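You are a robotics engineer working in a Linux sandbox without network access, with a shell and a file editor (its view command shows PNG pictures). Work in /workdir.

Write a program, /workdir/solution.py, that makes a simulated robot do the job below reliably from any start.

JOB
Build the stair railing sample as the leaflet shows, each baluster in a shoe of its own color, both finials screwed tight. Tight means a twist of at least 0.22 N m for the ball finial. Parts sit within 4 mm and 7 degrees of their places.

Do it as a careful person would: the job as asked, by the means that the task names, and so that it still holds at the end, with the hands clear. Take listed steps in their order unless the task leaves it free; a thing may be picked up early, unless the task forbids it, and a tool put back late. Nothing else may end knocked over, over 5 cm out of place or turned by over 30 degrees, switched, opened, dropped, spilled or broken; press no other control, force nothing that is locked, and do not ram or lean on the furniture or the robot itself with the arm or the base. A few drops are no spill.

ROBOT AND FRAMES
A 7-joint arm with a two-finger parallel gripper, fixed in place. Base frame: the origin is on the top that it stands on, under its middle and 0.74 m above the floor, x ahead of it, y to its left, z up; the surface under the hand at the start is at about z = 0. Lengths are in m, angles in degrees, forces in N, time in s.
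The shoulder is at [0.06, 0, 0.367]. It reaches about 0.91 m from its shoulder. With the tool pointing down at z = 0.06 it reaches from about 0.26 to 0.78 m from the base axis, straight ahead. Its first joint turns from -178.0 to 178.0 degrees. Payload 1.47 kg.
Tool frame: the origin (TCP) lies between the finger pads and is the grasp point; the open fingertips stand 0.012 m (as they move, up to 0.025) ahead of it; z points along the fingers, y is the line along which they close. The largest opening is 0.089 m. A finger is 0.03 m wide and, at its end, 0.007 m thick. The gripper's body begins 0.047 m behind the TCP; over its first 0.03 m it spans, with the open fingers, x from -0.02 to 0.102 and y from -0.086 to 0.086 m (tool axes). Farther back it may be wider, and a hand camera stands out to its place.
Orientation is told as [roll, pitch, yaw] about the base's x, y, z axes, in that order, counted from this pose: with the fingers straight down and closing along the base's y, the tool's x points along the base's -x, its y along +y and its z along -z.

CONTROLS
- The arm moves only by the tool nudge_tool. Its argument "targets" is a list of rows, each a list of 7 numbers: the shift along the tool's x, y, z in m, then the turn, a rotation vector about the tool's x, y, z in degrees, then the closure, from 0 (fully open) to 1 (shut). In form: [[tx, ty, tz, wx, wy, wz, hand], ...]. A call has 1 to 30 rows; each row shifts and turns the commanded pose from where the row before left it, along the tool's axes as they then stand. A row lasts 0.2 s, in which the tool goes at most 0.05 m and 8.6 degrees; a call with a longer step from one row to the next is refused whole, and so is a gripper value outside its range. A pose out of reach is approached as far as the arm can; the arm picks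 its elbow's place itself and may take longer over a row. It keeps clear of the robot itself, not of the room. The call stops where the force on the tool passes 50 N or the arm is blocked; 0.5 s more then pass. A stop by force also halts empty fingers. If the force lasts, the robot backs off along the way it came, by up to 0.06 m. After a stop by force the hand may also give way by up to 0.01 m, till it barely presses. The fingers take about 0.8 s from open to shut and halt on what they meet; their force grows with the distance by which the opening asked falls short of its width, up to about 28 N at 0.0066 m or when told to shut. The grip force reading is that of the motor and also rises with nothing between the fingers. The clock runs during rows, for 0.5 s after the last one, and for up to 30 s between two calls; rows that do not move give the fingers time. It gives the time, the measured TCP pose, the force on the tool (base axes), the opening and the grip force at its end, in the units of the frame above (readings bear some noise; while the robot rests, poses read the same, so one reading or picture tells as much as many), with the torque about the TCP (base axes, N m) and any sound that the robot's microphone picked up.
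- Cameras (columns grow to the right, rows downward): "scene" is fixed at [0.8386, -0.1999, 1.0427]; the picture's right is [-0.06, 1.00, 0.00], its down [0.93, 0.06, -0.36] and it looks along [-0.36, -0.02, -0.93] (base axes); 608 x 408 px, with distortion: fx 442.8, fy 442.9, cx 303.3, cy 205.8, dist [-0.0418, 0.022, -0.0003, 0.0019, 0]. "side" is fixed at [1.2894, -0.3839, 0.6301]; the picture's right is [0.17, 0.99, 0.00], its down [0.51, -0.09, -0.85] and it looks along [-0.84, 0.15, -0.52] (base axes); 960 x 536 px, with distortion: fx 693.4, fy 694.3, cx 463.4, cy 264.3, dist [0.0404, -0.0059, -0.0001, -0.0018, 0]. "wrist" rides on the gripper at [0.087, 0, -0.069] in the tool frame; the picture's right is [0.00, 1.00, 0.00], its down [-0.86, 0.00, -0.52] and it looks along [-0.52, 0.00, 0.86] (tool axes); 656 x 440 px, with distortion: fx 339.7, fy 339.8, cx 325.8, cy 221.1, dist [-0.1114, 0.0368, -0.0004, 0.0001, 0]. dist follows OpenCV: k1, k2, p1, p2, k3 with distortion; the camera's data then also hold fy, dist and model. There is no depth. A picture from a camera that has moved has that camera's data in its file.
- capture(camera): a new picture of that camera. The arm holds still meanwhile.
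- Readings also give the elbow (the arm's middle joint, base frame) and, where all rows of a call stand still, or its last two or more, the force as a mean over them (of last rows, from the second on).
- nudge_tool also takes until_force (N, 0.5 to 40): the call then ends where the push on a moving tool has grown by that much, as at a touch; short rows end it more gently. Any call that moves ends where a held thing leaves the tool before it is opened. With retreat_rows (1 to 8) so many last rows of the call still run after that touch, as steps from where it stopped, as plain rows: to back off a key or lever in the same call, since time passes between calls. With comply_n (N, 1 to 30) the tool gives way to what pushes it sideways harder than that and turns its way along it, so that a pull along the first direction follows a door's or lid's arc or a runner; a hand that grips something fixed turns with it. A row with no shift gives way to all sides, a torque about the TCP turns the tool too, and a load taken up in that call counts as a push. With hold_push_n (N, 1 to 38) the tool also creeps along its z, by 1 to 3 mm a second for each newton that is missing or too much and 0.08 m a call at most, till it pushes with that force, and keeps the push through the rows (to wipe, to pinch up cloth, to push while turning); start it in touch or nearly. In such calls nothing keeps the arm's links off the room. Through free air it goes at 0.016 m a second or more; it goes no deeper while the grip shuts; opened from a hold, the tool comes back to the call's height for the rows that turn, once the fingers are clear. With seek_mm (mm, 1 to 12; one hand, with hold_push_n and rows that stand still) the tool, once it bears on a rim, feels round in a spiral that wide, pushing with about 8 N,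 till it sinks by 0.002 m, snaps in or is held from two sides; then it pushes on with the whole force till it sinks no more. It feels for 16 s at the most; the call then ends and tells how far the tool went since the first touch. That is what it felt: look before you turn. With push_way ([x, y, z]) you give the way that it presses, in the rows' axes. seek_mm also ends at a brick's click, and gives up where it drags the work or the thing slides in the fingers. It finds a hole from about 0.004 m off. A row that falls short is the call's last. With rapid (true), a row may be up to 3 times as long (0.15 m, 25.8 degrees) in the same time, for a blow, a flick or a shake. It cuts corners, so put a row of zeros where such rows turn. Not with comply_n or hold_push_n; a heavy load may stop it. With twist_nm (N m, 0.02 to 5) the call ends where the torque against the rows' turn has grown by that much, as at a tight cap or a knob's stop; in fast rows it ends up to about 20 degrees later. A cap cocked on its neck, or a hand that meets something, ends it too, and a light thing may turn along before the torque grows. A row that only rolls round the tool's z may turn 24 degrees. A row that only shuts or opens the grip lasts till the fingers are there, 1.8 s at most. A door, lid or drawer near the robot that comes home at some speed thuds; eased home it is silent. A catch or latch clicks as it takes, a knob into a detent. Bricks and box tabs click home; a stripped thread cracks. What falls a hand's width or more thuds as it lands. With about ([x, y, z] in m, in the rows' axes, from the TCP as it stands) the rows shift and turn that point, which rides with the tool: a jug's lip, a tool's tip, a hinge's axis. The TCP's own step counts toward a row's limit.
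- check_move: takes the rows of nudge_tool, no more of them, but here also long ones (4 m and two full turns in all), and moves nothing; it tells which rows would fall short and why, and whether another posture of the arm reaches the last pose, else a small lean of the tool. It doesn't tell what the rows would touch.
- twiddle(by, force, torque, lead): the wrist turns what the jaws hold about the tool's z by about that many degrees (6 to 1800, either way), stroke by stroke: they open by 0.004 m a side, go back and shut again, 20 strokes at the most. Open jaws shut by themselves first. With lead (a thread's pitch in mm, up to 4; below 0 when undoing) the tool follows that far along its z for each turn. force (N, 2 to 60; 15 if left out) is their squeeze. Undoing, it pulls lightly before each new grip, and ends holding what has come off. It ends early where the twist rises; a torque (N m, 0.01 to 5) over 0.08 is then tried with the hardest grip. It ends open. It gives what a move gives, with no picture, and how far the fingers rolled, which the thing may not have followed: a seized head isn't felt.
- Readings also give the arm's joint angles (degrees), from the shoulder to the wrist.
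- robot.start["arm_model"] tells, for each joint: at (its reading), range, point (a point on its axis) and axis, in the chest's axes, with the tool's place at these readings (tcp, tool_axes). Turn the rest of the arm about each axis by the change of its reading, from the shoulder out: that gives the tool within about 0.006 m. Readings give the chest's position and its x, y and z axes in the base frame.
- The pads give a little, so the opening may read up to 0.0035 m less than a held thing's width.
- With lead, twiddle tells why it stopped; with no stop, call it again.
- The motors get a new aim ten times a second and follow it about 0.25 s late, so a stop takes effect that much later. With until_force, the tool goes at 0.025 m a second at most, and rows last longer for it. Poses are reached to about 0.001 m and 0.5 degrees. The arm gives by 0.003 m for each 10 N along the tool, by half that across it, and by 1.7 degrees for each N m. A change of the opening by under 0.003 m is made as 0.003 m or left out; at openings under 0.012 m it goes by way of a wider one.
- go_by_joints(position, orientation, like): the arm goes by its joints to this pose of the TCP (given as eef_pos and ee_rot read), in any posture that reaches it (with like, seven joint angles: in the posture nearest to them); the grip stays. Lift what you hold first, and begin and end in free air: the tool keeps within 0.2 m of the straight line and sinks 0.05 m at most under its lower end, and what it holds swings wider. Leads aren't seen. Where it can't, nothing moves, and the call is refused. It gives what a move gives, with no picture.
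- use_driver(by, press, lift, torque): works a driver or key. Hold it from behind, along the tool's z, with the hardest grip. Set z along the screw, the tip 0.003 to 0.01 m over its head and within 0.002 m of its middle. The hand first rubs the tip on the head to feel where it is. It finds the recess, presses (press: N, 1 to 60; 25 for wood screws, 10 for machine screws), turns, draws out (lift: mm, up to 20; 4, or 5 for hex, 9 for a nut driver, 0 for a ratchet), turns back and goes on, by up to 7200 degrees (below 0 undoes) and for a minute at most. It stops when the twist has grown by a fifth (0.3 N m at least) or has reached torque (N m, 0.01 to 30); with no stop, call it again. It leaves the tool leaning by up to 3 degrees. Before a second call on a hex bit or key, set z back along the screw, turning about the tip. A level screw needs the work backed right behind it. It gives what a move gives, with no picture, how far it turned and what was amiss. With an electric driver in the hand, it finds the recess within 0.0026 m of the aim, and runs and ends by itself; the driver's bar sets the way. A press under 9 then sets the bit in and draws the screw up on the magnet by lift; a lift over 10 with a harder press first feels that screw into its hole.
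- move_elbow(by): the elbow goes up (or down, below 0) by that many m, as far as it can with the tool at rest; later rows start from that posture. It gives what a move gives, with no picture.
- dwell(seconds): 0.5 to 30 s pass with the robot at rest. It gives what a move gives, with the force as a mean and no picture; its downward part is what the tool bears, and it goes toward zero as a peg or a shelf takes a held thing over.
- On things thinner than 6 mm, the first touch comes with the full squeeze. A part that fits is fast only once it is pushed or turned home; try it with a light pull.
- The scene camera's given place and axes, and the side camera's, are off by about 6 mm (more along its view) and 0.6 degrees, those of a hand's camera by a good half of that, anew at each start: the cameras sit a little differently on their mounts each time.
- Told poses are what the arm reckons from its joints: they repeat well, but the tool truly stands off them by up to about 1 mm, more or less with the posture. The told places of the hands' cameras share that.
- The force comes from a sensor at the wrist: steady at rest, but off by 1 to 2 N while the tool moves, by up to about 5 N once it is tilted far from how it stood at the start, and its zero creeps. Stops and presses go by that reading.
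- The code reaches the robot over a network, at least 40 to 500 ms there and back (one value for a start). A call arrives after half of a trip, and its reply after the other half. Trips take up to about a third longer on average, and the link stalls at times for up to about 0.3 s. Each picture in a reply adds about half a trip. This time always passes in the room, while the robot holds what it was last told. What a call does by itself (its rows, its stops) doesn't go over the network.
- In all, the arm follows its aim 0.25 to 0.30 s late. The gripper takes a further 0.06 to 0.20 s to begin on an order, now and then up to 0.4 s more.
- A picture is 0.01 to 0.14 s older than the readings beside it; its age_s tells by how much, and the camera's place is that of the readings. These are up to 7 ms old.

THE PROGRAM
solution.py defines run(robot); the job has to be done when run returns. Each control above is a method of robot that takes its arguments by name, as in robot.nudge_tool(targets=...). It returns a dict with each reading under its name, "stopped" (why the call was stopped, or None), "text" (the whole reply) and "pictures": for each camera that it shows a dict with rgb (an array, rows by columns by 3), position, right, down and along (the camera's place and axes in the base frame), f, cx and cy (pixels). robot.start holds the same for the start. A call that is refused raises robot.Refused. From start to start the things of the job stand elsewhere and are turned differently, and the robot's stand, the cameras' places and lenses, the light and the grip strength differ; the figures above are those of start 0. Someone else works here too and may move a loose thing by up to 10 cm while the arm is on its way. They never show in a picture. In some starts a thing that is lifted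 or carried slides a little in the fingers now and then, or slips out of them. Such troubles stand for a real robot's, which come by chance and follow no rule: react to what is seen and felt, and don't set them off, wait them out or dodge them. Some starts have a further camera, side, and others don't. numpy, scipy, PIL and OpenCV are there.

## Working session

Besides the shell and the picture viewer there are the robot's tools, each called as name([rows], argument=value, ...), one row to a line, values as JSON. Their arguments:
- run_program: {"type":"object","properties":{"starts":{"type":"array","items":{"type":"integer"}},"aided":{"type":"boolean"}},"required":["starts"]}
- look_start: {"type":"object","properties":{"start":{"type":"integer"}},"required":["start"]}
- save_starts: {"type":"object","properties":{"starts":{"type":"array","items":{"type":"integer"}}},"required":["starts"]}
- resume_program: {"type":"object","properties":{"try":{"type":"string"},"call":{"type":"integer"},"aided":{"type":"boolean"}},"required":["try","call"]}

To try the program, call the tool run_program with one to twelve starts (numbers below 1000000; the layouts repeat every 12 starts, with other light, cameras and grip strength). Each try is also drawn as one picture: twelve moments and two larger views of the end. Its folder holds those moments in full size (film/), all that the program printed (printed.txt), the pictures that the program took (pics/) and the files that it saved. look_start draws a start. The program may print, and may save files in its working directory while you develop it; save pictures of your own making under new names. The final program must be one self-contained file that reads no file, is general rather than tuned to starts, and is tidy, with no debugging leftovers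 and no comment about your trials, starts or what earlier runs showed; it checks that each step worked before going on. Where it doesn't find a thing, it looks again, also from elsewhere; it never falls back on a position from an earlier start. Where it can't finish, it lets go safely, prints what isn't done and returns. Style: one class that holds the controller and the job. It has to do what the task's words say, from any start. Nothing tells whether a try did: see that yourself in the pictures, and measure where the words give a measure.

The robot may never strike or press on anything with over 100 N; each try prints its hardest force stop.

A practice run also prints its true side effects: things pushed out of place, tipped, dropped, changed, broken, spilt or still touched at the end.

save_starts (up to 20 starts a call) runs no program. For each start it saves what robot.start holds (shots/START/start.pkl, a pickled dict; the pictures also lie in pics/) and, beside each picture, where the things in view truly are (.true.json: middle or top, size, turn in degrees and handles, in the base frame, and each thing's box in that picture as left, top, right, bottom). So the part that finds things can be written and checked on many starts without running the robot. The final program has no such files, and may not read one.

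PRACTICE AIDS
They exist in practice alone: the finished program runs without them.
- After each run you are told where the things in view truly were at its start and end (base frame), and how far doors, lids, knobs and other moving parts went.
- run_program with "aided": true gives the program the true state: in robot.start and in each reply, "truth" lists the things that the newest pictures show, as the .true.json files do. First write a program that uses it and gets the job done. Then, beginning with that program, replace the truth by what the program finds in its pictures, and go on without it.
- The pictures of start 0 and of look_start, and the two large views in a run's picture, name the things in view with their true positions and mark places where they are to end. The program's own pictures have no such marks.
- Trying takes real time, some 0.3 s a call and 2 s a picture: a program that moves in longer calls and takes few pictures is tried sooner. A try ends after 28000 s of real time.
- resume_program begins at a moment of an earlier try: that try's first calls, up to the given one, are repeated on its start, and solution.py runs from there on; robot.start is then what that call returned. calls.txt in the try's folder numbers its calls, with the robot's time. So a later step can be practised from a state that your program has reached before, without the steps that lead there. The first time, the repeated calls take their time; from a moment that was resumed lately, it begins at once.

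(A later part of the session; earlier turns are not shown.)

```bash
cd /workdir/dev; cat parts/80_job.py; cat parts/30_shapes.py
```

```text
    # ------------------------------------------------------------ the job

    def unbuilt(self):
        return [name for name in PLACES if name not in self.placed]

    def pair_finials(self):
        """The finials are alike, so the one that is nearer to the first post goes there."""
        post = self.things["tread"] @ PLACES[FINIALS[0]]
        frames = sorted((self.things[name] for name in FINIALS), key=lambda frame: gap(post, frame)[0])
        self.things.update(zip(FINIALS, frames))

    def fetch(self, name):
        """Takes a part so that it can be put in its place, after making it ready where that is needed."""
        for _ in range(5):
            cost, grip, posture = self.choose_grip(name, GRIPS[kind_of(name)], self.things["tread"] @ PLACES[name])
            if cost < EASY or not self.make_ready(name):
                break
        else:
            cost, grip, posture = self.choose_grip(name, GRIPS[kind_of(name)], self.things["tread"] @ PLACES[name])
        if np.isinf(cost):
            self.lose(name, self.things[name][:3, 3])
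            raise RuntimeError(f"there is no grip on the {name}")
        self.take(name, grip, posture)

    def make_ready(self, name):
        """Moves a part to where it is easier to take. Tells whether there was a way to."""
        on_rest = inv(self.things["rest"] @ shift(z=0.018))
        lying = [bar for bar in BARS if (np.abs(on_rest @ self.things[bar])[:3, 3] < [0.1, 0.04, 0.004]).all()]
        if name in lying:
            return self.draw_near("rest", lying)
        return self.stage(name) or name == "rail" and self.draw_near(name, [name])

    def is_begun(self, name):
        """Whether a part has been left on or in its place."""
        if name not in self.things:
            return False
        offsets = inv(self.things["tread"] @ PLACES[name]) @ variants(name, self.things[name])
        return any(np.less(gap(offset, shift(z=max(offset[2, 3], 0))), [0.004, 10]).all() for offset in offsets)

    def grasp_anew(self, name):
        """Takes hold of a part that has been left on or in its place, without lifting it."""
        grips, costs, _ = GRIPS[kind_of(name)]
        frames = variants(name, self.things[name])
        for grip in grips[np.argsort(costs + self.tightness(name, frames, grips, False).min(0))[:40]]:
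            way, starts, strain = self.options(name, frames, grip, False)
            if len(way) and fitting(name, grip[None])[0]:
                best = np.argmin(strain)
                return self.grasp(name, SYMMETRIES[kind_of(name)][way[best]] @ grip, starts[best])
        raise RuntimeError(f"there is no grip on the {name}")

    def line_up(self):
        """Brings the held part to just above its place."""
        name = self.held
        if name in BARS and self.opening > BAR_WIDTH + 0.0021:
            raise RuntimeError(f"the {name} is held by its corners")
        place = inv(self.things["tread"]) @ self.bring(self.things["tread"] @ PLACES[name])
        if name in FINIALS and self.tool[2, 2] > -np.cos(np.radians(7)):
            raise RuntimeError(f"the {name} is held askew")
        self.confirm("tread")
        self.settle(shift(z=SEATS[kind_of(name)][0]) @ self.things["tread"] @ place @ inv(self.hold))

    def seat(self):
        """Lowers the held part into its place, feeling for that where it stops short. Returns the height left."""
        name = self.held
        height = self.tool[2, 3] - (self.tool @ self.hold)[2, 3] + PLACES[name][2, 3]
        self.lower(height, 5)
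        before, seeks = np.inf, [] if name in BARS else [4, 6, 4]
        while not self.slipped():
            short = self.tool[2, 3] - height
            self.trace("short", short * 1e3)
            if short < SEATS[kind_of(name)][1]:
                return short
            if short < before - 0.001:
                self.press(8, 6)
            elif seeks:
                self.press(8, 2, seek_mm=seeks.pop())
            else:
                break
            before = short
        raise RuntimeError(f"the {name} did not go into its place")

    def twiddle(self, degrees):
        """Turns the finial between the fingers. Returns how far down its thread that took it, and why it ended."""
        reply = self.robot.twiddle(by=degrees, force=15, torque=TIGHT, lead=float(np.sign(degrees) * 1000 * LEAD))
        stopped = self.note(reply)
        self.closure = 1 - self.opening / FULL_OPENING
        return LEAD * reply["fingers rolled"] / 360, stopped or ""

    def screw(self, height):
        """Turns the held finial down its stud by about this height, till it is tight."""
        name, self.held = self.held, None
        for _ in range(4):
            sunk, stopped = self.twiddle(1080)
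            height -= sunk
            if stopped:
                break
        if "twist" in stopped and height > 0.003:
            self.twiddle(-360)
        self.held = name
        if "twist" not in stopped or height > 0.003:
            self.let_go(shift(z=max(height, 0)) @ self.things["tread"] @ PLACES[name])
            raise RuntimeError(f"the {name} is not screwed home yet")

    def verify(self, name):
        """Makes sure, if need be from several sides, that a part sits in its place."""
        views, sitting = [], False
        for attempt in range(5):
            target = "tread" if sitting else name
            views.append(self.look_at(target, self.things[target], views) if attempt else self.capture())
            tracked = self.confirm("tread")
            score, share, frame = self.refit(name, self.things[name], CLOSE_BY)
            distance, angle = gap(self.things[name], frame)
            self.trace("sits", name, score, share, untwist(inv(self.things[name]) @ frame))
            sitting = sitting or score > SEEN and share > 0.3 and distance < 0.005 and angle < 7
            if sitting and (tracked or name in SHOES):
                break
        if not sitting:
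            self.placed.remove(name)
            self.lose(name, self.things[name][:3, 3])
            raise RuntimeError(f"the {name} does not show in its place")

    def install(self, name):
        """One attempt to build a part in."""
        if self.is_begun(name):
            self.grasp_anew(name)
        else:
            if not self.held:
                self.fetch(name)
            self.line_up()
        height = self.seat()
        if name in FINIALS:
            self.screw(height)
        self.placed.append(name)
        self.bumps, self.balks = [], []
        self.let_go(self.tool @ self.hold)
        self.verify(name)

    def get_clear(self):
        """Notes what has slipped out of the hand, and draws the hand out of a tight spot."""
        self.nudge([STILL] * 3)
        if self.slipped():
            self.lose_around(self.held, (self.tool @ self.hold)[:3, 3])
            self.held = None
        if not self.held and self.closure == 1:
            self.set_opening(self.opening + PLAY)
        if clearance(self.tool, self.load(), solids_of(self.things)) < (0.01 if self.held else 0.03):
            way_out = shift(z=RISE[kind_of(self.held)]) @ self.tool if self.held else empty_path(self.tool)[-1]
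            self.glide(way_out, pace=0.01)

    def put_aside(self):
        """Sets what is held down out of the way; if it is held too oddly for that, just as it hangs."""
        load = self.load()
        hanging = shift(z=(load[:, 2] + load[:, 3]).max() + 0.002) @ DOWN @ self.hold
        for targets in [*self.stages(self.held), self.free_places(self.held, hanging)]:
            try:
                return self.set_down(targets)
            except RuntimeError:
                if self.slipped():
                    raise
        self.set_down(targets, watching=False)

    def review(self):
        """Makes sure that the parts which are built in, but not yet held by others, still sit in their places."""
        covered_shoes = [shoe for shoe, bar in zip(SHOES, BARS) if bar in self.placed]
        for name in [] if "rail" in self.placed else self.placed[::-1]:
            if name not in covered_shoes:
                self.verify(name)

    def recover(self, thoroughly):
        """Gets ready for another attempt after a step went wrong."""
        self.get_clear()
        for name in self.unbuilt()[:1]:
            if self.tread_start is not None and "tread" in self.things and name not in (*self.things, self.held):
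                self.find_on_place(name)
        if thoroughly:
            if self.held:
                self.put_aside()
            if self.placed:
                self.find_missing(3)
                self.review()

    def work(self):
        """Does all that is still to be done."""
        if self.tread_start is None:
            self.survey()
        self.find_missing(3)
        if not self.placed and not self.held:
            self.make_room()
        for name in self.unbuilt():
            if name == FINIALS[0] and not self.held:
                self.pair_finials()
            self.install(name)
        self.restore_rest()
        self.look_at("tread", self.things["tread"])

    def give_up(self):
        """Sets down what is still held, draws the hand back and tells what is not done."""
        try:
            self.get_clear()
            if self.held:
                self.put_aside()
        except (RuntimeError, self.robot.Refused):
            if self.held and not self.slipped():
                self.glide(shift(z=-self.tool[2, 3]) @ self.tool, pace=0.005, until_force=4)
                self.let_go(self.tool @ self.hold)
        undone = [f"the {name} is not built in" for name in self.unbuilt()]
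        undone += ["the baluster rest is not back in its place"] if self.rest_stops else []
        print(f"Not done: {'; '.join(undone) or 'the last look at the railing'}.")

    def build(self):
        """Works till the job is done, or till it has gone wrong too often."""
        setbacks = []
        while setbacks.count(len(self.placed)) < 10:
            try:
                if setbacks:
                    self.recover(setbacks.count(len(self.placed)) % 2 == 0)
                self.work()
                return print("The railing is built.")
            except (RuntimeError, self.robot.Refused) as trouble:
                print(f"Trouble: {trouble}.")
                self.trace("TROUBLE", trouble)
                setbacks.append(len(self.placed))
        self.give_up()

    def trace(self, *values):
        pass

# ---------------------------------------------------------------- the things and the room

COLORS = ("black", "gold", "silver", "copper")
POCKETS = (-0.084, -0.028, 0.028, 0.084)
POST_X, POST_WIDTH, POST_TOP, STUD_TOP = 0.142, 0.040, 0.156, 0.195
TREAD_TOP, POCKET_FLOOR, HOLE_FLOOR = 0.030, 0.027, 0.010
SHOE_WIDTH, SHOE_HEIGHT = 0.030, 0.020
BAR_WIDTH, BAR_HALF, TWIST_PERIOD = 0.012, 0.078, 0.02
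RAIL_WIDTH, RAIL_HEIGHT = 0.048, 0.028
BALL_RADIUS, BALL_CENTRE, FINIAL_HEIGHT, LEAD = 0.018, 0.029, 0.047, 0.00125
TABLE_HALF, LEAFLET_SLOPE = np.array([0.6, 0.35]), 63

SHOES, BARS = [f"{color} shoe" for color in COLORS], [f"{color} bar" for color in COLORS]
FINIALS = ["first finial", "second finial"]

# The parts in the leaflet's order, with their places in the frame of the tread.
PLACES = {**{shoe: shift(x, 0, POCKET_FLOOR) for shoe, x in zip(SHOES, POCKETS)},
          **{bar: shift(x, 0, HOLE_FLOOR + BAR_HALF) for bar, x in zip(BARS, POCKETS)},
          "rail": shift(z=POST_TOP),
          **{finial: shift(x, 0, POST_TOP + RAIL_HEIGHT) for finial, x in zip(FINIALS, (-POST_X, POST_X))}}

# Rounded boxes in each thing's frame: middle, half sizes, radius of the edges[, degrees of slope].
SOLIDS = {
    "tread": [[0, 0, 0.015, 0.175, 0.055, 0.015, 0.004]] + [
        [x, 0, *rest] for x in (-POST_X, POST_X) for rest in (
            (0.045, 0.024, 0.024, 0.015, 0), (0.093, 0.020, 0.020, 0.063, 0),
            (0.170, 0.004, 0.004, 0.025, 0.004))],
    "shoe": [[0, 0, 0.00625, 0.015, 0.015, 0.00625, 0], [0, 0, 0.01, 0.0105, 0.0105, 0.01, 0]],
    "twisted": [[0, 0, 0, 0.006, 0.006, BAR_HALF, 0], [0, 0, 0, 0.0085, 0.0085, 0.042, 0.008]],
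    "knuckle": [[0, 0, 0, 0.006, 0.006, BAR_HALF, 0], [0, 0, 0, 0.0115, 0.0115, 0.021, 0.006]],
    "rail": [[0, 0, 0.014, 0.170, 0.024, 0.014, 0.005]],
    "finial": [[0, 0, BALL_CENTRE] + [BALL_RADIUS] * 4, [0, 0, 0.006, 0.017, 0.017, 0.006, 0.006]],
    "rest": [[0, y, 0.006, 0.1, 0.007, 0.006, 0] for y in (-0.055, 0.055)] + [
        [x, 0, 0.002, 0.006, 0.055, 0.002, 0] for x in (-0.05, 0.05)],
    "leaflet": [[0, -0.011, 0.1235, 0.215, 0.155, 0.028, 0, LEAFLET_SLOPE], [0, 0.05, 0.09, 0.215, 0.05, 0.09, 0]],
    "finger": [[0, 0.0035, -0.02, 0.0155, 0.0035, 0.02, 0]],
    "table": [[0, 0, -0.5, 3, 3, 0.5, 0], [0, 0.85, 0.5, 3, 0.5, 2, 0],
              [1.12, 0, 0, 0.5, 1, 0.11, 0], [1.15, 0.25, 0, 0.5, 0.15, 0.3, 0]],
    "stand": [[0, 0.04, 0.087, 0.14, 0.18, 0.014, 0], [0, 0.04, 0.03, 0.11, 0.11, 0.16, 0.11],
              [0.06, 0, 0.2, 0.066, 0.066, 0.16, 0.06], [-0.1, 0.18, 0.5, 0.04, 0.04, 0.45, 0.04]],
}
SOLIDS = {kind: np.array([(*box, 0)[:8] for box in boxes], float) for kind, boxes in SOLIDS.items()}

# The turns under which a thing looks the same.
QUARTERS = turn(2, [0, 90, 180, 270])
SYMMETRIES = {"shoe": QUARTERS, "rail": turn(2, [0, 180]), "finial": turn(2, np.arange(0, 360, 15)),
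              "twisted": np.concatenate([QUARTERS, turn(0, 180) @ QUARTERS])}
SYMMETRIES["knuckle"], SYMMETRIES["rest"] = SYMMETRIES["twisted"], SYMMETRIES["rail"]

# Spheres that cover the arm: link, middle, radius.
ARM = np.array([
    (1, 0, 0.06, 0, 0.062), (1, 0, 0.1, 0, 0.055), (1, 0, 0.095, 0.07, 0.05), (1, 0, 0.06, 0.125, 0.055),
    (1, 0, 0, 0.19, 0.055), (2, 0.02, 0, 0.25, 0.056), (2, 0.0525, 0.03, 0.293, 0.056),
    (3, 0, -0.02, 0, 0.058), (3, 0, -0.08, 0, 0.052), (3, -0.04, -0.075, 0.05, 0.045),
    (3, -0.075, -0.045, 0.075, 0.05), (3, -0.0775, 0, 0.085, 0.05), (3, -0.0775, 0, 0.145, 0.048),
    (4, 0, 0, -0.145, 0.047), (4, 0, -0.025, -0.1, 0.044), (4, 0, -0.047, -0.05, 0.038),
    (4, 0, -0.042, 0, 0.046), (5, 0, 0.025, 0, 0.048), (5, -0.04, 0.025, 0, 0.048),
    (5, -0.076, 0.02, -0.01, 0.048), (5, -0.076, 0, 0, 0.046), (5, -0.076, 0, 0.045, 0.046)])
FULL_OPENING = 0.0887


def kind_of(name):
    """Things are named like "gold shoe", "gold bar", "first finial" or "rail"."""
    *color, kind = name.split()
    if kind == "bar":
        return "twisted" if color[0] in ("black", "silver") else "knuckle"
    return kind


def variants(name, frames):
    """All frames in which a thing stands just as in one of these."""
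    return (frames[..., None, :, :] @ SYMMETRIES[kind_of(name)]).reshape(-1, 4, 4)


def fingertip(opening):
    """How far the fingertips stand ahead of the TCP."""
    return np.sqrt(0.055 ** 2 - (opening / 2 - 0.0089) ** 2) - 0.030


def hand_spheres(opening):
    """Spheres (x, y, z, radius) that cover the gripper and its camera, in the tool's frame."""
    pad = [(x, 0.0035, z, 0.0035) for x in np.linspace(-0.012, 0.012, 4) for z in -np.arange(0.0035, 0.04, 0.008)]
    corners = [(x, y, 0, 0) for x in (-0.0155, 0.0155) for y in (0, 0.007)]
    back = [(x, 0.008, z, 0.005) for x in (-0.005, 0.005) for z in (-0.012, -0.022, -0.032)]
    link = [(0, 0.011, -0.046, 0.012), (0, 0.023, -0.056, 0.013), (0, 0.034, -0.068, 0.014)]
    finger = np.array(pad + corners + back + link) + [0, opening / 2, fingertip(opening), 0]
    body = [(0, y, -0.069, 0.022) for y in (-0.03, 0, 0.03)] + [
        (0, -0.018, -0.103, 0.036), (0, 0.018, -0.103, 0.036), (0, 0, -0.135, 0.044), (0, 0, -0.168, 0.052),
        (-0.037, 0, -0.1, 0.023), (0.06, 0, -0.105, 0.02), (0.091, -0.008, -0.083, 0.026),
        (0.091, 0.008, -0.083, 0.026)]
    return np.vstack([finger, finger * [1, -1, 1, 1], body])


def thing_spheres(kind, frame):
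    """Spheres that fill a thing which stands at this frame."""
    spheres = []
    for box in SOLIDS[kind]:
        radius = box[3:6].min()
        middles = grid(*[np.linspace(radius - h, h - radius, int(np.ceil(h / radius - 0.05))) for h in box[3:6]])
        spheres.append(np.c_[carry(frame, middles + box[:3]), np.full(len(middles), radius)])
    return np.vstack(spheres)


def solids_of(things):
    """The boxes of these things: frames, half sizes without the rounding, radii."""
    frames = np.array([frame for name, frame in things.items() for _ in SOLIDS[kind_of(name)]])
    boxes = np.vstack([SOLIDS[kind_of(name)] for name in things])
    return frames @ pose(None, boxes[:, :3]) @ turn(0, boxes[:, 7]), boxes[:, 3:6] - boxes[:, 6:7], boxes[:, 6]


def from_edge(table, points):
    """How far each point lies inside the table's edges."""
    return (TABLE_HALF - np.abs(carry(inv(table), points)[..., :2])).min(-1)


def box_distance(points, frame, half, radius):
    outside = np.abs((points - frame[:3, 3]) @ frame[:3, :3]) - half
    x, y, z = outside[..., 0], outside[..., 1], outside[..., 2]
    inside = np.minimum(np.maximum(np.maximum(x, y), z), 0)
    return np.sqrt(np.maximum(x, 0) ** 2 + np.maximum(y, 0) ** 2 + np.maximum(z, 0) ** 2) + inside - radius


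def clearance(frames, spheres, solids, limit=0.05):
    """Least distance, up to a limit, between the solids and the spheres carried by each frame."""
    flat = frames.reshape(-1, 4, 4)
    middle = (spheres[:, :3].min(0) + spheres[:, :3].max(0)) / 2
    extent = (norm(spheres[:, :3] - middle, axis=1) + spheres[:, 3]).max()
    middles, points = carry(flat, middle[None])[:, 0], carry(flat, spheres[:, :3])
    least = np.full(len(flat), limit)
    for box in zip(*solids):
        near = (box_distance(middles, *box) - extent < least) & (least > -0.01)
        if near.any():
            least[near] = np.minimum(least[near], (box_distance(points[near], *box) - spheres[:, 3]).min(1))
    return least.reshape(frames.shape[:-2])


def arm_clearance(links, things, load):
    """Least distance of the arm from the things, from itself, and from the hand with its load."""
    room = {name: frame for name, frame in things.items() if name != "stand"}
    pole = [part[-1:] for part in solids_of({"stand": things["stand"]})]
    spheres = [ARM[ARM[:, 0] == link, 1:] for link in range(6)]
    spheres.append(load[(load[:, 3] > 0.0055) | (load[:, 3] == 0)] * [-1, -1, 1, 1])
    least = np.inf
    for link in range(1, 6):
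        for solids in (solids_of(room), pole) if link < 3 else (solids_of(things),):
            least = np.minimum(least, clearance(links[link], spheres[link], solids))
    middles = [carry(link, one[:, :3]) for link, one in zip(links, spheres)]
    for inner, outer in ((1, 4), (1, 5), (1, 6), (2, 6), (3, 6), (4, 6)):
        for middle, radius in zip(np.moveaxis(middles[inner], -2, 0), spheres[inner][:, 3] - 0.012 * (inner == 4)):
            span = middles[outer] - middle[..., None, :]
            least = np.minimum(least, (np.sqrt(dot(span, span)) - spheres[outer][:, 3]).min(-1) - radius)
    return least
```

```bash
cd /workdir/dev; cat parts/40_plan.py; cat w.py
```

```text
# ---------------------------------------------------------------- grips and ways

def covered(grips, width, points):
    """For each grip, the share of these points on a thing's side that the pads cover."""
    side = carry(inv(grips), points)
    return ((np.abs(side[..., 0]) < 0.0155) & (side[..., 2] < fingertip(width))).mean(1)


def shoe_grips():
    """Grips on two of a shoe's straight sides; the more of a side the pads cover, the better."""
    pitch, depth, across = grid(np.arange(-176, 181, 8), np.arange(-0.006, 0.0121, 0.001), [-0.008, 0, 0.008]).T
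    grips = shift(z=0.00625) @ DOWN @ turn(1, pitch) @ shift(across, 0, depth - fingertip(SHOE_WIDTH))
    cover = covered(grips, SHOE_WIDTH, grid(np.linspace(-0.014, 0.014, 15), [0], np.linspace(0.0005, 0.012, 12)))
    good = cover > 0.2
    return grips[good], 4 * (1 - cover[good]), pitch[good]


def bar_grips(alongs, upright):
    """Grips across a baluster; to stand it upright, the hand camera has to sight along it to its tip."""
    pitch, along, depth = grid(np.arange(-40, 36, 5), alongs, np.arange(-0.002, 0.0141, 0.002)).T
    grips = shift(z=along) @ turn(1, -90) @ turn(1, -pitch) @ shift(z=depth - fingertip(BAR_WIDTH))
    cover = covered(grips, BAR_WIDTH, grid(np.linspace(-0.0055, 0.0055, 12), [0], np.linspace(-BAR_HALF, BAR_HALF, 79)))
    cost = 8 * (1 - cover / cover.max()) + 60 * (0.014 - depth) + 60 * np.abs(along - alongs[0])
    return grips, cost + (np.abs(pitch - 20) / 8 + 4 * (pitch < 15) if upright else np.abs(pitch) / 20), pitch


def rail_grips():
    pitch, along = grid(np.arange(-40, 41, 10), [0, -0.015, 0.015, -0.03, 0.03]).T
    lowest = 0.005 + 0.0155 * np.abs(np.sin(np.radians(pitch)))
    grips = shift(along, 0, lowest) @ DOWN @ turn(1, pitch) @ shift(z=-fingertip(RAIL_WIDTH))
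    return grips, np.abs(pitch) / 20 + 60 * np.abs(along), pitch + along


def finial_grips(pitches):
    pitch, depth = grid(pitches, np.arange(0.006, 0.0231, 0.002)).T
    grips = shift(z=BALL_CENTRE - 0.004 * (pitch != 0)) @ DOWN @ turn(1, pitch) @ shift(z=depth - fingertip(0.036))
    return grips, 150 * (0.023 - depth) + (pitch > 0), pitch


def finial_end_grips():
    """Grips on a lying finial's foot and crown, for where there is no room at its sides."""
    depth, flip = grid(np.arange(0.006, 0.0141, 0.002), [-90, 90]).T
    grips = shift(z=FINIAL_HEIGHT / 2) @ turn(0, flip) @ shift(z=depth - fingertip(FINIAL_HEIGHT))
    return grips, 150 * (0.023 - depth), flip


def rest_grips():
    """Grips on one of the rest's two battens."""
    pitch, along, side = grid(np.arange(-45, 46, 15), np.arange(-0.104, 0.105, 0.0104), [-0.055, 0.055]).T
    lowest = np.where(np.abs(np.abs(along) - 0.05) < 0.02, 0.006, 0.0025) + 0.0155 * np.abs(np.sin(np.radians(pitch)))
    grips = shift(along, side, lowest) @ DOWN @ turn(1, pitch) @ shift(z=-fingertip(0.014))
    cover = covered(grips, 0.014, grid(np.arange(-0.097, 0.0971, 0.001), [0], np.linspace(0, 0.0105, 12)))
    good = cover > 0.03
    return grips[good], (0.2 / np.maximum(cover, 0.03) + 20 * np.abs(along))[good], np.flatnonzero(good)


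def post_grips():
    """Grips on one of the tread's posts; the lower, the better for dragging it."""
    pitch, facing, height = grid(np.arange(-90, 91, 15), [0, 90, 180, 270], np.arange(0.08, 0.141, 0.02)).T
    grips = shift(POST_X, 0, height) @ turn(2, facing) @ DOWN @ turn(1, pitch) @ shift(z=0.008 - fingertip(POST_WIDTH))
    return grips, 40 * (height - 0.08), np.arange(len(grips))


def rail_presses():
    """Tool poses with the parted fingertips just above the rail's top, lined up with its length."""
    pitch, along = grid(np.arange(-45, 46, 15), [0, -0.03, 0.03]).T
    lowest = RAIL_HEIGHT + 0.003 + 0.0155 * np.abs(np.sin(np.radians(pitch)))
    grips = shift(along, 0, lowest) @ turn(2, 90) @ DOWN @ turn(1, pitch) @ shift(z=-fingertip(RAIL_WIDTH + PLAY))
    return grips, np.abs(pitch) / 20 + 40 * np.abs(along), np.arange(len(grips))


# For each kind: its width between the fingers, and how far above its place it is lined up.
WIDTH = {"shoe": SHOE_WIDTH, "twisted": BAR_WIDTH, "knuckle": BAR_WIDTH, "rail": RAIL_WIDTH, "finial": 0.036,
         "rest": 0.014, "tread": POST_WIDTH}
RISE = {"shoe": 0.015, "twisted": 0.05, "knuckle": 0.05, "rail": 0.05, "finial": 0.025}
LIFT = 0.015                       # how far a thing is lifted straight up when it is taken
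PLAY, LETTING_GO = 0.016, 0.008    # how much wider than a thing the fingers part before and after a grip
# The grips for putting a part in its place, for only moving it, and for sliding a thing on the table.
GRIPS = {"shoe": shoe_grips(), "rail": rail_grips(), "finial": finial_grips([0]),
         **dict.fromkeys(("twisted", "knuckle"), bar_grips([0.058, 0.052, 0.064], True))}
MOVING_GRIPS = {"shoe": [GRIPS["shoe"]], "rail": [GRIPS["rail"]],
                "finial": [finial_grips(np.arange(-120, 121, 5)), finial_end_grips()],
                **dict.fromkeys(("twisted", "knuckle"), [bar_grips([0.058, 0.07], False)])}
SLIDING_GRIPS = {"rest": rest_grips(), "tread": post_grips(), "rail": rail_presses()}


def width_of(name, grip):
    return FINIAL_HEIGHT if name in FINIALS and abs(grip[2, 1]) > 0.7 else WIDTH[kind_of(name)]


def fitting(name, grips):
    """Whether the thing keeps clear of the gripper's body in each grip."""
    hand = hand_spheres(width_of(name, grips[0]))
    return clearance(grips, hand[hand[:, 3] > 0.01], solids_of({name: np.eye(4)})) > 0.002


def backed_off(tools, distances):
    """For each tool pose, the poses that lie these distances behind it."""
    return tools[..., None, :, :] @ shift(z=-np.asarray(distances))


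def empty_path(tools):
    """The open hand's way out from a grip."""
    return backed_off(tools, [0, 0.025, 0.05, 0.075])


def loaded_path(name, tools, taking):
    """The hand's way out from a grip with the thing: up, then back. A finial is kept low, since it would roll far."""
    raised = shift(z=LIFT if taking else RISE[kind_of(name)]) @ tools
    return np.concatenate([backed_off(tools, [0]), backed_off(raised, [0] if name in FINIALS else [0, 0.03, 0.06])], -3)


def ways(paths, things, load, keep=30):
    """Postures in which the arm runs freely along each path of tool poses.

    Returns the path's index, the posture at the path's end, and a cost for cramped postures and a wrist bent back.
    """
    index, joints = postures(paths[:, 0])
    cost = np.zeros(len(index))
    for step in range(paths.shape[1]):
        if not len(index):
            break
        joints, there = follow(joints, paths[index, step], 4 if step else 1)
        links = forward(joints)[1]
        room, margin = arm_clearance(links, things, load), np.degrees(joint_margin(joints))
        agility = np.linalg.svd(jacobian(links), compute_uv=False)[:, -1]
        cost = np.maximum(cost, 100 * np.maximum(0.04 - room, 0) + np.maximum(25 - margin, 0) / 8
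                          + 0.15 / np.maximum(agility, 1e-3) + 5 * (joints[:, 5] < 0))
        good = np.flatnonzero(there & (room > 0.008) & (margin > 5) & (agility > 0.02))
        if not step:
            good = good[np.lexsort((cost[good], index[good]))]
            good = good[np.arange(len(good)) - np.searchsorted(index[good], index[good]) < keep]
        index, joints, cost = index[good], joints[good], cost[good]
    return index, joints, cost


def travel(a, b):
    """Cost of going between postures."""
    return norm((a - b) * [1, 1, 0.8, 0.8, 0.5, 0.5, 0.3], axis=-1)


def sway(a, b):
    """Cost of carrying a thing between postures: the more the tool tilts and strays on the way, the higher."""
    stray = forward((a + b) / 2)[0] - (forward(a)[0] + forward(b)[0]) / 2
    return travel(a, b) + norm(stray[..., :3, :], axis=-2) @ [0, 1, 5, 10]


def arches(start, goal):
    """Series of postures that take the tool to the goal without swaying it, over higher and higher arches.

    Each arch is also tried from a pillar, on which the lower end is raised to the height of the other.
    """
    ends = np.array([start, goal])
    tools, shares = forward(ends)[0], np.linspace(0, 1, 4 + int(np.abs(goal - start).max() / 0.4))
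    pillars = follow(ends, shift(z=tools[:, 2, 3].max() - tools[:, 2, 3]) @ tools, 12)[0]
    for rise, wide in sorted(grid([0, 0.015, 0.04, 0.08, 0.14, 0.22], [0, 0.06, -0.07, 0.12]), key=norm):
        for feet in (ends, pillars) if np.ptp(tools[:, 2, 3]) > 0.05 else (ends,):
            straight = np.array([blend(*forward(feet)[0], share) for share in shares])
            bulge = rise * EZ + wide * unit((straight[:, :3, 3] - SHOULDER) * [1, 1, 0])
            arch = pose(None, (1 - (2 * shares[:, None] - 1) ** 4) * bulge) @ straight
            stops, there = follow(np.linspace(*feet, len(shares)), arch, 8)
            if there.all() and np.abs(np.diff(stops, axis=0)).max() < 0.9:
                yield [start, *(stop for stop in stops if travel(stop, ends).min() > 0.01), goal]


def route(start, goal, room, rng):
    """Postures between which straight joint moves keep clear; room(postures) gives the clearance.

    Without random numbers, only ways that keep the tool steady are tried.
    """
    ends = np.array([start, goal])
    spare = np.minimum(room(ends) - 0.002, 0.7 * room(ends))

    def advance(a, b):
        """The posture up to which the straight way from a to b is clear."""
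        line = np.linspace(a, b, 2 + int(np.abs(a - b).max() / 0.012))
        clear = room(line) > np.minimum(0.025 if rng else 0.02, (spare + 0.06 * travel(line[:, None], ends)).min(1))
        return b if clear.all() else line[int(0.8 * np.argmin(clear))]

    def grow(tree, target):
        branch = min(tree, key=lambda stops: travel(stops[-1], target))
        tree.append(branch + [advance(branch[-1], target)])
        return tree[-1]

    def shorten(stops):
        if len(stops) == 1:
            return []
        farthest = next(k for k in range(len(stops) - 1, 0, -1) if k == 1 or advance(stops[0], stops[k]) is stops[k])
        return [stops[farthest]] + shorten(stops[farthest:])

    if not rng:
        return next((stops[1:] for stops in arches(start, goal)
                     if all(advance(a, b) is b for a, b in zip(stops, stops[1:]))), None)
    if advance(start, goal) is goal:
        return [goal]
    trees, steps, tools = ([[start]], [[goal]]), np.arange(1, 6)[:, None] * 0.025, forward(ends)[0]
    tools = np.concatenate([shift(z=steps) @ tools, tools @ shift(z=-steps)]).reshape(-1, 4, 4)
    escapes = follow(np.resize(ends, (len(tools), 7)), tools, 8)[0]
    for attempt in range(900):
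        if attempt < len(escapes):
            target = escapes[attempt]
        else:
            guesses = rng.normal(start + rng.random((60, 1)) * (goal - start), min(0.15 + attempt / 150, 1.5))
            target = guesses[np.argmax((room(guesses) > 0.028) * (1 + (guesses[:, 5] > 0.2)))]
        one = grow(trees[attempt % 2], np.clip(target, *(JOINT_RANGE + [0.05, -0.05]).T))
        other = grow(trees[1 - attempt % 2], one[-1])
        if other[-1] is one[-1]:
            return shorten((one + other[-2::-1])[::-1 if attempt % 2 else 1])
    return None


def near_chord(start, goal):
    """Whether the tool stays near the straight line in a straight joint move."""
    track = forward(np.linspace(start, goal, 13))[0][:, :3, 3]
    bulge = norm(track - np.linspace(track[0], track[-1], 13), axis=1).max()
    return bulge < 0.1 and track[:, 2].min() > track[[0, -1], 2].min() - 0.025 and np.abs(goal - start).max() < 2
from common import *
from sol import *
def world_from_truth(ts, extra=None):
    W={'stand':np.eye(4)};k=0
    for t in ts:
        n=t['name'];c=t['centre'];F=shift(c[0],c[1],0)@turn(2,t['yaw']);col=n.split()[0]
        if n=='stair tread': W['tread']=F;W['table']=F@shift(0,.07,0)
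        elif 'shoe' in n: W[col+' shoe']=shift(z=c[2]-.01)@F
        elif n=='baluster rest': W['rest']=F
        elif 'baluster' in n: W[col+' bar']=shift(z=c[2])@F@turn(0,t['tilt'])
        elif 'handrail' in n: W['rail']=shift(z=c[2]-.014)@F
        elif 'finial' in n: W[('left','right')[k]+' finial']=shift(z=c[2])@F@turn(1,-t['tilt'])@shift(z=-.0235);k+=1
        elif 'leaflet' in n: W['leaflet']=F
    if extra:
        if 'rest' not in W:
            a,b=W['copper bar'][:3,3],W['silver bar'][:3,3];W['rest']=shift(*((a+b)/2)[:2])@turn(2,np.degrees(np.arctan2(*(a-b)[1::-1])))
        if 'leaflet' not in W: W['leaflet']=W['tread']@shift(-.3,.285,0)
    return W
def draw(view,name,frame,im,zoom=1,col=(0,255,0),solids=None):
    sh=SHAPES[kind_of(name)];eye=carry(inv(frame),view.camera[None,:3,3])[0]
    s=outline(sh.edges,eye)[0];P=sh.edges[s,0];P=P[~self_hidden(sh,eye,P)];P=carry(frame,P)
    if solids is not None: P=P[~hidden(view.camera[:3,3],P,solids)]
    uv=project(view,P);uv=uv[read(view.open,uv)>0]
    for p in ((uv+.5)*zoom-.5).round().astype(int): cv2.circle(im,tuple(p.tolist()),1 if zoom>2 else 0,col,-1)
def handblock(T,op,m=.005):
    h=hand_spheres(op);return np.c_[carry(T,h[:,:3]),h[:,3]+m]
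def armblock(q):
    L=forward(q)[1];return np.array([[*carry(L[int(l)],np.array([[x,y,z]]))[0],r] for l,x,y,z,r in ARM])
def zoomed(rgb,z): return cv2.resize(gam(rgb,.75),None,fx=z,fy=z,interpolation=cv2.INTER_CUBIC)
def flat_about(F,name): return pose(None,carry(F,SOLIDS[kind_of(name)][:1,:3])[0])
FLAT=np.array([.004,.004,0,0,0,.05])
def tool_of(r): return pose(Rotation.from_euler('xyz',r['ee_rot'],degrees=True).as_matrix()@DOWN[:3,:3],r['eef_pos'])
def start_view(d,cam):
    b=handblock(tool_of(d),.0887)
    if cam!='wrist': b=np.vstack([b,armblock(np.radians(d['joint angles'])),thing_spheres('stand',np.eye(4))])
    return make_view(d['pictures'][cam],b)
def err(n,F,G):
    k=kind_of(n);S=SYMMETRIES.get(k,turn(2,[0,180]) if k!='leaflet' else turn(2,[0]))
    return norm((middle_of(n,F)-middle_of(n,G))[:2,3])*1000,min(gap(F@s,G)[1] for s in S)
class Log(list):
    def __getitem__(s,k):
        if isinstance(k,slice): return [s[i] for i in range(len(s))[k]]
        l=dict(list.__getitem__(s,k))
        if l['p']['rgb'].ndim<3: l['p']={**l['p'],'rgb':cv2.imdecode(l['p']['rgb'],1)}
        return l
def getlog(run):
    import glob
    return Log(sum([pickle.load(open(f,'rb')) for f in sorted(glob.glob(f'/workdir/runs/{run}/log*.pkl'))],[]))
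def offline(run,k=None,call=None):
    import types
    s=int(run.split('start')[1]);L=getlog(run);b=RailingBuilder(types.SimpleNamespace(start=load(s%12)))
    if len(L):
        l=L[k if k is not None else max(i for i,x in enumerate(L) if x['n']<=call)]
        b.things,b.held,b.hold,b.mount,b.cast,b.mount_doubt=dict(l['things']),l['held'],l['hold'],l['mount'],l['cast'],.002
        b.tool,b.joints,b.opening=l['tool'],l['joints'],l['opening'];b.view=b.wrist_view(l['p']);b.eye=b.eye@b.mount
    if call is not None:
        for a,v in pickle.loads(pickle.load(open(f'/workdir/runs/{run}/snaps.pkl','rb'))[call]).items(): setattr(b,a,v)
    b.trace=lambda *a:print(*[np.round(x,3) if not isinstance(x,str) and x is not None else x for x in a])
    return b,L
def plan_picture(things,size=520):
    im=np.full((350,size,3),255,np.uint8);Fi=inv(things['table'])
    px=lambda P:np.int32(np.c_[260+carry(Fi,P)[:,0]*420,170-carry(Fi,P)[:,1]*420])
    cv2.polylines(im,[px(carry(things['table'],np.array([[-.6,-.35,0],[.6,-.35,0],[.6,.35,0],[-.6,.35,0]])))],True,(200,200,200))
    for n,F in sorted(things.items(),key=lambda x:x[1][2,3]):
        if n=='table': continue
        col=(0,0,0) if 'black' in n else (220,180,0) if 'gold' in n else (150,150,170) if 'silver' in n else (220,90,30) if 'copper' in n else (0,0,255) if n=='stand' else (170,130,90)
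        for bx in SOLIDS[kind_of(n)][:1 if n=='leaflet' else 9]:
            h=cv2.convexHull(px(carry(F,bx[:3]+grid(*[[-1,1]]*3)*bx[3:6])))
            cv2.polylines(im,[h],True,col) if n in('stand','leaflet','tread') else cv2.fillConvexPoly(im,h,col)
    c=tuple(px(SHOULDER[None])[0].tolist());cv2.circle(im,c,int(.70*420),(0,200,255),1)
    return im
np.set_printoptions(precision=3,suppress=True,linewidth=200)
```

```bash
cd /workdir/dev; cat parts/60_control.py parts/65_find.py
```

```text
# ---------------------------------------------------------------- the controller and the job

SURE, SEEN, LIKELY = 1.2, 0.7, 0.45    # likenesses: beyond doubt, enough from close by, worth a closer look
EASY = 13                              # the cost up to which a grip is used as it is
TIGHT = 0.33                           # N m, well above the twist that the job asks for
ROOM = 0.0015                          # m, the least gap that a grip leaves to other things
HEADROOM = 0.85                        # m, the hand stays below the room's cameras
STILL = np.zeros(6)
# For each kind: from how far above its place it is lowered by feel, and how far above it counts as seated.
SEATS = {"shoe": (0.006, 0.0013), "twisted": (0.041, 0.01), "knuckle": (0.041, 0.01), "rail": (0.043, 0.0025),
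         "finial": (0.015, 0.0093)}
# For each kind: the ways in which it may be set down on the table, the best first.
STAGES = {kind: [RESTING[kind][way][0] for way in ways] for kind, ways in (
    ("shoe", (0, 2)), ("twisted", (1,)), ("knuckle", (1,)), ("rail", (0,)), ("finial", (1, 0)))}


class RailingBuilder:
    """Keeps track of the things, drives the arm among them, and builds the railing step by step.

    A step that does not work raises RuntimeError; the job then gets clear, looks again and repeats it.
    """

    def __init__(self, robot):
        self.robot = robot
        self.rng = np.random.default_rng(0)
        self.things = {"stand": np.eye(4)}
        self.placed, self.rest_stops, self.tread_start = [], [], None
        self.held, self.hold, self.sighted = None, None, None
        self.views, self.cells, self.unseen = [], None, None
        self.bumps, self.balks, self.reserved = [], [], {}
        self.closure, self.width = 0.0, 0.0
        self.mount, self.mount_doubt, self.cast = np.eye(4), 0.005, None
        self.note(robot.start)
        self.view = self.wrist_view(robot.start["pictures"]["wrist"])
        self.eye = inv(self.tool) @ self.view.camera

    # ------------------------------------------------------------ moving

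    def note(self, reply):
        """Takes in the readings of a reply. Returns why the call was stopped, if it was."""
        self.opening, self.joints = reply["opening"], np.radians(reply["joint angles"])
        self.tool = pose(Rotation.from_euler("xyz", reply["ee_rot"], degrees=True).as_matrix() @ DOWN[:3, :3],
                         reply["eef_pos"])
        return reply["stopped"]

    def nudge(self, rows, **options):
        return self.note(self.robot.nudge_tool(
            targets=[[*map(float, row), float(self.closure)] for row in rows], **options))

    def glide(self, *targets, pace=0.02, **options):
        """Straight moves of the tool through these poses. Returns why the arm stopped, if it did."""
        rows, here = [], self.tool
        for target in targets:
            distance, angle = gap(here, target)
            count = int(max(distance / pace, angle / (250 * pace))) + 1
            frames = [blend(here, target, k / count) for k in range(count + 1)]
            rows += [untwist(inv(a) @ b) * [1, 1, 1, *[180 / np.pi] * 3] for a, b in zip(frames, frames[1:])]
            here = target
        rows += [] if options else [STILL]
        for start in range(0, len(rows), 30):
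            stopped = self.nudge(rows[start:start + 30], **options)
            if stopped:
                return stopped
        return None

    def settle(self, target):
        """Brings the tool to a pose nearby, as exactly as the arm can."""
        for share in (1, 0.7, 0.6):
            distance, angle = gap(self.tool, target)
            if (distance > 0.0005 or angle > 0.3) and self.glide(blend(self.tool, target, share), pace=0.015):
                raise RuntimeError("the arm was stopped")
        if gap(self.tool, target)[0] > 0.003:
            self.balks.append(self.joints)
            raise RuntimeError("the arm fell short")

    def press(self, force, rows, **options):
        """Lets the tool creep downwards till it pushes with this force."""
        self.nudge([STILL] * rows, hold_push_n=force, push_way=(-self.tool[2, :3]).tolist(), **options)

    def slipped(self):
        return self.held and self.opening < self.width - 0.007

    def set_opening(self, opening):
        closure = float(np.clip(1 - opening / FULL_OPENING, 0, 1))
        if abs(closure - self.closure) > 0.005:
            self.closure = closure
            self.nudge([STILL])

    def others(self, *names):
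        return {name: frame for name, frame in self.things.items() if name not in names}

    def load(self):
        """The spheres of the hand and of what it holds."""
        hand = hand_spheres(self.opening)
        return np.vstack([hand, thing_spheres(kind_of(self.held), self.hold)]) if self.held else hand

    def effort(self, joints, weight):
        """A cost for postures that are far away, or like those that the arm has balked at."""
        return weight * travel(joints, self.joints) + sum(2 * (travel(joints, balk) < 0.7) for balk in self.balks)

    def way_to(self, goal, steady=False):
        """The stops of a clear way to a posture. What is held is kept steady if possible, else over the table."""
        load, table = self.load(), self.things["table"]
        solids = solids_of({**self.things, "table": shift(z=-0.01) @ table})
        brink = min(from_edge(table, np.array([self.tool, forward(goal)[0]])[:, :3, 3]).min(), 0.075) - 0.04

        def room(joints, rng, over_table):
            tools, links = forward(joints)
            heights = tools[:, 2, :3] @ load[:, :3].T + tools[:, 2, 3:]
            gaps = [clearance(tools, load, solids), arm_clearance(links, self.things, load),
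                    HEADROOM - heights.max(1), 0.1 * joint_margin(joints)]
            gaps += [0.45 * (heights - load[:, 3]).min(1)] if rng or self.held not in FINIALS else []
            gaps += [from_edge(table, tools[:, :3, 3]) - brink] if over_table else []
            return np.min(gaps, 0)

        manners = [(None, True), (self.rng, True), (self.rng, False)]
        for manner in manners[:1] if steady else manners if self.held else manners[2:]:
            stops = route(self.joints, goal, lambda joints: room(joints, *manner), manner[0])
            if stops:
                return stops
        return None

    def go(self, goal):
        """Goes to a posture, planning anew where the arm leaves the way. Tells whether it got there."""
        for _ in range(4):
            stops = self.way_to(goal)
            if not stops:
                break
            kept = all(self.swing(start, end) for start, end in zip([self.joints] + stops, stops))
            if kept or np.less(gap(self.tool, forward(goal)[0]), [0.01, 3]).all():
                self.nudge([STILL])
                return True
        self.balks.append(goal)
        return False

    def swing(self, start, end):
        """A straight joint move, in halves where it is too curved for one call. Tells whether the arm kept to it.

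        A part is carried slowly, since one that slipped out would roll on at the speed of the hand.
        """
        tools, span = forward(np.linspace(start, end, 5)[1:])[0], np.abs(end - start).max()
        angles = Rotation.from_matrix(tools[-1, :3, :3] @ DOWN[:3, :3].T).as_euler("xyz", degrees=True)
        if near_chord(start, end) and (span < 0.6 or not self.held):
            stopped = self.glide(*tools, pace=0.016) if self.held else None
            try:
                if not stopped and np.abs(self.joints - end).max() > (0.06 if self.held else 0.002):
                    stopped = self.note(self.robot.go_by_joints(
                        position=tools[-1, :3, 3].tolist(), orientation=angles.tolist(), like=np.degrees(end).tolist()))
            except self.robot.Refused:
                if span > 0.25 and not self.held:
                    return self.swing(start, (start + end) / 2) and self.swing((start + end) / 2, end)
                stopped = self.glide(tools[-1])
            if self.slipped() or stopped and "robot's body" not in stopped:
                raise RuntimeError("the arm was stopped on its way")
            return not stopped and np.abs(self.joints - end).max() < 0.5
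        return self.swing(start, (start + end) / 2) and self.swing((start + end) / 2, end)

    # ------------------------------------------------------------ seeing

    def hand_outline(self, margin):
        hand = hand_spheres(self.opening)
        return np.c_[carry(self.tool, hand[:, :3]), hand[:, 3] + margin]

    def wrist_view(self, picture):
        return make_view(picture, self.hand_outline(self.mount_doubt), self.mount, self.cast)

    def room_view(self, picture):
        links = forward(self.joints)[1]
        arm = [(*carry(links[int(link)], np.array([middle]))[0], radius) for link, *middle, radius in ARM]
        return make_view(picture, np.vstack([self.hand_outline(0.01), arm, thing_spheres("stand", np.eye(4))]))

    def capture(self):
        self.view = self.wrist_view(self.robot.capture(camera="wrist")["pictures"]["wrist"])
        return self.view

    def screens(self, *names):
        """The solids that may hide these things."""
        things = self.others("table", *names)
        if self.held in names:
            side = shift(0, self.width / 2, fingertip(self.opening))
            things.update({"left finger": self.tool @ side, "right finger": self.tool @ turn(2, 180) @ side})
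        elif self.held:
            things[self.held] = self.tool @ self.hold
        return solids_of(things)

    def in_sight(self, cameras, points, solids):
        """Which points each of these places of the hand camera would show."""
        frame = cv2.erode(self.view.open, np.ones((41, 41), np.uint8))
        sight = points - cameras[:, None, :3, 3]
        pixels = project(self.view, carry(inv(cameras), points), np.eye(4))
        return ((read(frame, pixels) > 0) & (dot(sight, sight) < 0.56 ** 2) & (unit(sight)[..., 2] < -0.55)
                & ~hidden(cameras[:, None, :3, 3], points, solids))

    def look(self, points, weights, distance, names=(), unlike=(), normals=None):
        """Takes a picture from a place nearby that shows the most of these points, unlike earlier views."""
        count = 500
        targets = points[self.rng.choice(len(points), count, p=weights / weights.sum())]
        if np.ptp(points, axis=0).max() < distance:
            targets[:] = np.average(points, 0, weights)
        azimuth, roll = self.rng.uniform(0, 360, (2, count))
        cameras = (pose(None, targets) @ turn(2, azimuth) @ turn(1, 180 - self.rng.uniform(0, 50, count))
                   @ turn(2, roll) @ turn(0, -6) @ shift(z=-distance * self.rng.uniform(0.9, 1.3, count)))
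        tools = cameras @ inv(self.eye)
        free = clearance(tools, self.load(), solids_of(self.things)) > 0.025
        cameras, tools = cameras[free], tools[free]
        facing = 1 if normals is None else np.abs(dot(unit(cameras[:, None, :3, 3] - points), normals))
        shown = facing * self.in_sight(cameras, points, self.screens(*names)) @ weights
        cost = 12 * (1 - shown / shown.max(initial=1e-9))
        for view in unlike:
            cost += 2 * np.maximum(np.einsum("nij,ij->n", cameras[:, :3, :3], view.camera[:3, :3]) - 1, 0)
        for batch in np.array_split(np.argsort(cost), 4):
            index, joints, strain = ways(tools[batch, None], self.things, self.load(), 100)
            total = cost[batch[index]] + strain ** 2 / 2 + self.effort(joints, 1.5)
            if len(index) and self.go(joints[np.argmin(total)]):
                break
        return self.capture()

    def look_at(self, name, frame, unlike=()):
        faces = SHAPES[kind_of(name)].faces[:40]
        points, normals = carry(frame, faces[:, 0]), faces[:, 1] @ frame[:3, :3].T
        distance = max(0.2, 1.1 * norm(np.ptp(points, axis=0)))
        return self.look(points, np.ones(40), distance, [name], unlike, normals if name in BARS else None)

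    def refit(self, name, frame, slack):
        """Fits a thing to the latest picture. Returns its agreement, its share in view and its pose."""
        solids = self.screens(name)
        frame = fit([self.view], name, frame, middle_of(name, frame), slack, solids, reaches=(7, 4, 3, 2, 1.5, 1.5))[0]
        return *match([self.view], name, frame, solids)[:2], frame

    def set_frame(self, name, frame):
        """Notes where a thing is; the parts that are built in follow the tread."""
        self.things[name] = frame
        if "tread" in self.things:
            self.things.update({part: self.things["tread"] @ PLACES[part] for part in self.placed})

    # ------------------------------------------------------------ finding

    def spots(self, step, margin, *names):
        """Places on the table, this far from its edges, where nothing else is known to be."""
        cells = grid(*[np.arange(margin - half, half - margin, step) for half in TABLE_HALF])
        spots = carry(self.things["table"], np.c_[cells, np.zeros(len(cells))]) * [1, 1, 0]
        for box in zip(*solids_of(self.others("table", "rest", *names))):
            spots = spots[box_distance(spots + 0.012 * EZ, *box) > 0.006]
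        return spots

    def search_anew(self, centre, spread):
        """Drops the pictures taken so far, and expects what is sought within about this spread of a place."""
        cells = self.spots(0.03, 0.03, "tread", *self.placed) + 0.015 * EZ
        if "tread" in self.things:
            cells[(np.abs(carry(inv(self.things["tread"]), cells)) < SOLIDS["tread"][0, 3:6] + EZ).all(1), 2] = 0.04
        self.views, self.cells = [], cells[norm(cells[:, :2] - SHOULDER[:2], axis=1) < 0.92]
        self.unseen = 1 / (1 + (norm(self.cells[:, :2] - centre[:2], axis=1) / spread) ** 4)

    def scan(self):
        """Adds a picture of the part of the table that has been seen the least."""
        self.views.append(self.look(self.cells, self.unseen, 0.38))
        self.unseen[self.in_sight(self.view.camera[None], self.cells, self.screens())[0]] *= 0.03

    def guess(self, name, views, spots, ways):
        """The likeness and pose of a thing at the best of these spots, lying in one of its commonest ways."""
        kind, solids, found = kind_of(name), self.screens(name), (0, None)
        if name in BARS and "rest" in self.things:
            across = carry(self.things["rest"], grid(np.arange(-0.09, 0.091, 0.006), [-0.008, 0, 0.008], [0]))
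            across = across[norm(across[:, None] - spots[::5], axis=2).min(1, initial=1) < 0.02]
            lying = turn(2, heading(self.things["rest"])) @ RESTING[kind][0][0]
            found = detect(views, name, across, solids, [(lying, 20, 0)])
        if found[0] < SURE:
            facing = turn(2, heading(self.things["table"]))
            restings = [(facing @ frame, span, doubt) for frame, span, doubt in RESTING[kind][:ways]]
            found = max(found, detect(views, name, spots, solids, restings), key=lambda one: one[0])
        return found

    def find_on_place(self, name):
        """Looks whether a part that got lost has come down on or in its own place."""
        kind, place = kind_of(name), self.things["tread"] @ PLACES[name]
        frames, views = shift(z=np.arange(0, SEATS[kind][0], 0.0015)) @ place, []
        self.things[name] = frames[-1]
        for _ in range(2):
            views.append(self.look_at(name, place, views))
        del self.things[name]
        solids, shapes = self.screens(name), [thinned(SHAPES[kind], 100)] * 2
        frame = frames[np.argmax(agreement(views, name, frames, shapes, solids)[0])]
        fitted = fit(views, name, frame, middle_of(name, frame), CLOSE_BY, solids)[0]
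        self.views += views
        self.trace("on place", name, match(views, name, fitted, solids), untwist(inv(place) @ fitted))
        if likeness(*match(views, name, fitted, solids)) > SEEN and np.less(gap(frame, fitted), [0.005, 7]).all():
            self.things[name] = frame

    def find(self, name, ways=1):
        """Seeks a thing in the pictures so far, and looks again from nearer or elsewhere till it is sure."""
        step = SEARCH[kind_of(name)][0]
        spots = self.spots(step, 0.02, name)
        if ways > 1 and name in PLACES:
            top = grid(np.arange(-0.12, 0.121, step), np.arange(-0.05, 0.051, step), [TREAD_TOP])
            spots = np.vstack([spots, carry(self.things["tread"], top)])
        for attempt in range(10):
            if attempt or not self.views:
                self.scan()
            score, frame = self.guess(name, self.views[-12:], spots, ways + attempt // 2)
            self.trace("guess", name, score, frame if frame is None else frame[:3, 3])
            if score > LIKELY and (score < SURE or ways > 1):
                near = norm(spots[:, :2] - frame[:2, 3], axis=1) < 4 * step
                self.views.append(self.look_at(name, frame, self.views[-1:]))
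                score, frame = self.guess(name, [self.view], spots[near], 3)
                self.trace("close", name, score, frame if frame is None else frame[:3, 3])
                spots = spots[~near] if score < LIKELY else spots
            if score > max(SEEN, 1 - 0.06 * attempt):
                return self.set_frame(name, frame)
        raise RuntimeError(f"the {name} is not to be found")

    def lose(self, name, place):
        """Forgets a thing that is no longer where it was; the search for it will begin around a place."""
        self.things.pop(name, None)
        self.search_anew(place, 0.12)

    def parts_near(self, spheres, distance):
        """The loose parts that lie within a distance of these spheres."""
        return [part for part, frame in self.others(*self.placed).items()
                if part in PLACES and clearance(np.eye(4), spheres, solids_of({part: frame}), distance) < distance]

    def lose_around(self, name, place):
        """Forgets a thing, and the loose parts near a place too, since they may have been knocked."""
        for part in self.parts_near(np.array([[*place[:2], 0, 0]]), 0.11):
            del self.things[part]
        self.lose(name, place)

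    def calibrate(self):
        """Learns from views of the tread how the hand camera sits on its mount, and its color cast."""
        tread, views = self.things["tread"], []
        points = carry(tread, grid(np.linspace(-0.11, 0.11, 8), [-0.05, 0, 0.05], [TREAD_TOP + 0.002]))
        for _ in range(4):
            views.append(self.look(points, np.ones(len(points)), 0.24, unlike=views))
        self.views += views
        self.things["tread"], change = fit(self.views, "tread", tread, tread, ON_TOP, self.screens("tread"),
                                           [0.004] * 3 + [0.008] * 3, (10, 7, 5, 3, 2, 1.5, 1.5))
        self.mount, self.eye, self.mount_doubt = self.mount @ change, self.eye @ change, 0.002
        self.cast = np.median([view.cast for view in self.views], 0)
        for view in self.views:
            view.tint[..., :2] += view.cast - self.cast
            view.camera, view.colors = view.camera @ change, {}
        self.trace("calibrated", untwist(self.mount), match(views, "tread", self.things["tread"], self.screens("tread"))[0])

    def survey(self):
        """Finds the table and all that is on it. Till the tread's posts are known, the hand stays above them."""
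        scene = self.room_view(self.robot.start["pictures"]["scene"])
        table = find_table([scene]) @ shift(y=-0.035)
        self.things["table"] = shift(z=STUD_TOP) @ table
        self.search_anew(table[:3, 3], 2.0)
        self.views = [scene]
        self.find("leaflet")
        self.views = [self.view]
        for _ in range(3):
            self.scan()
        self.find("tread")
        self.things["table"] = table
        self.calibrate()
        for _ in range(2):
            self.scan()
        table = find_table(self.views + [scene])
        table = fit(self.views, "table", table, table, [0.02, 0.02, 0, 0, 0, 0.03], self.screens(),
                    reaches=(20, 12, 7, 4, 2, 2))[0]
        self.things["table"], self.tread_start = table @ shift(y=-0.012), self.things["tread"]
        self.find_missing(1)

    def find_missing(self, ways):
        """Finds the things whose places are not known, the plainest ones first."""
        for name in ["tread", "rail", "gold bar", "copper bar", "rest", "black bar", "silver bar", *SHOES, *FINIALS]:
            if name not in self.things and name != self.held:
                self.find(name, ways)
```

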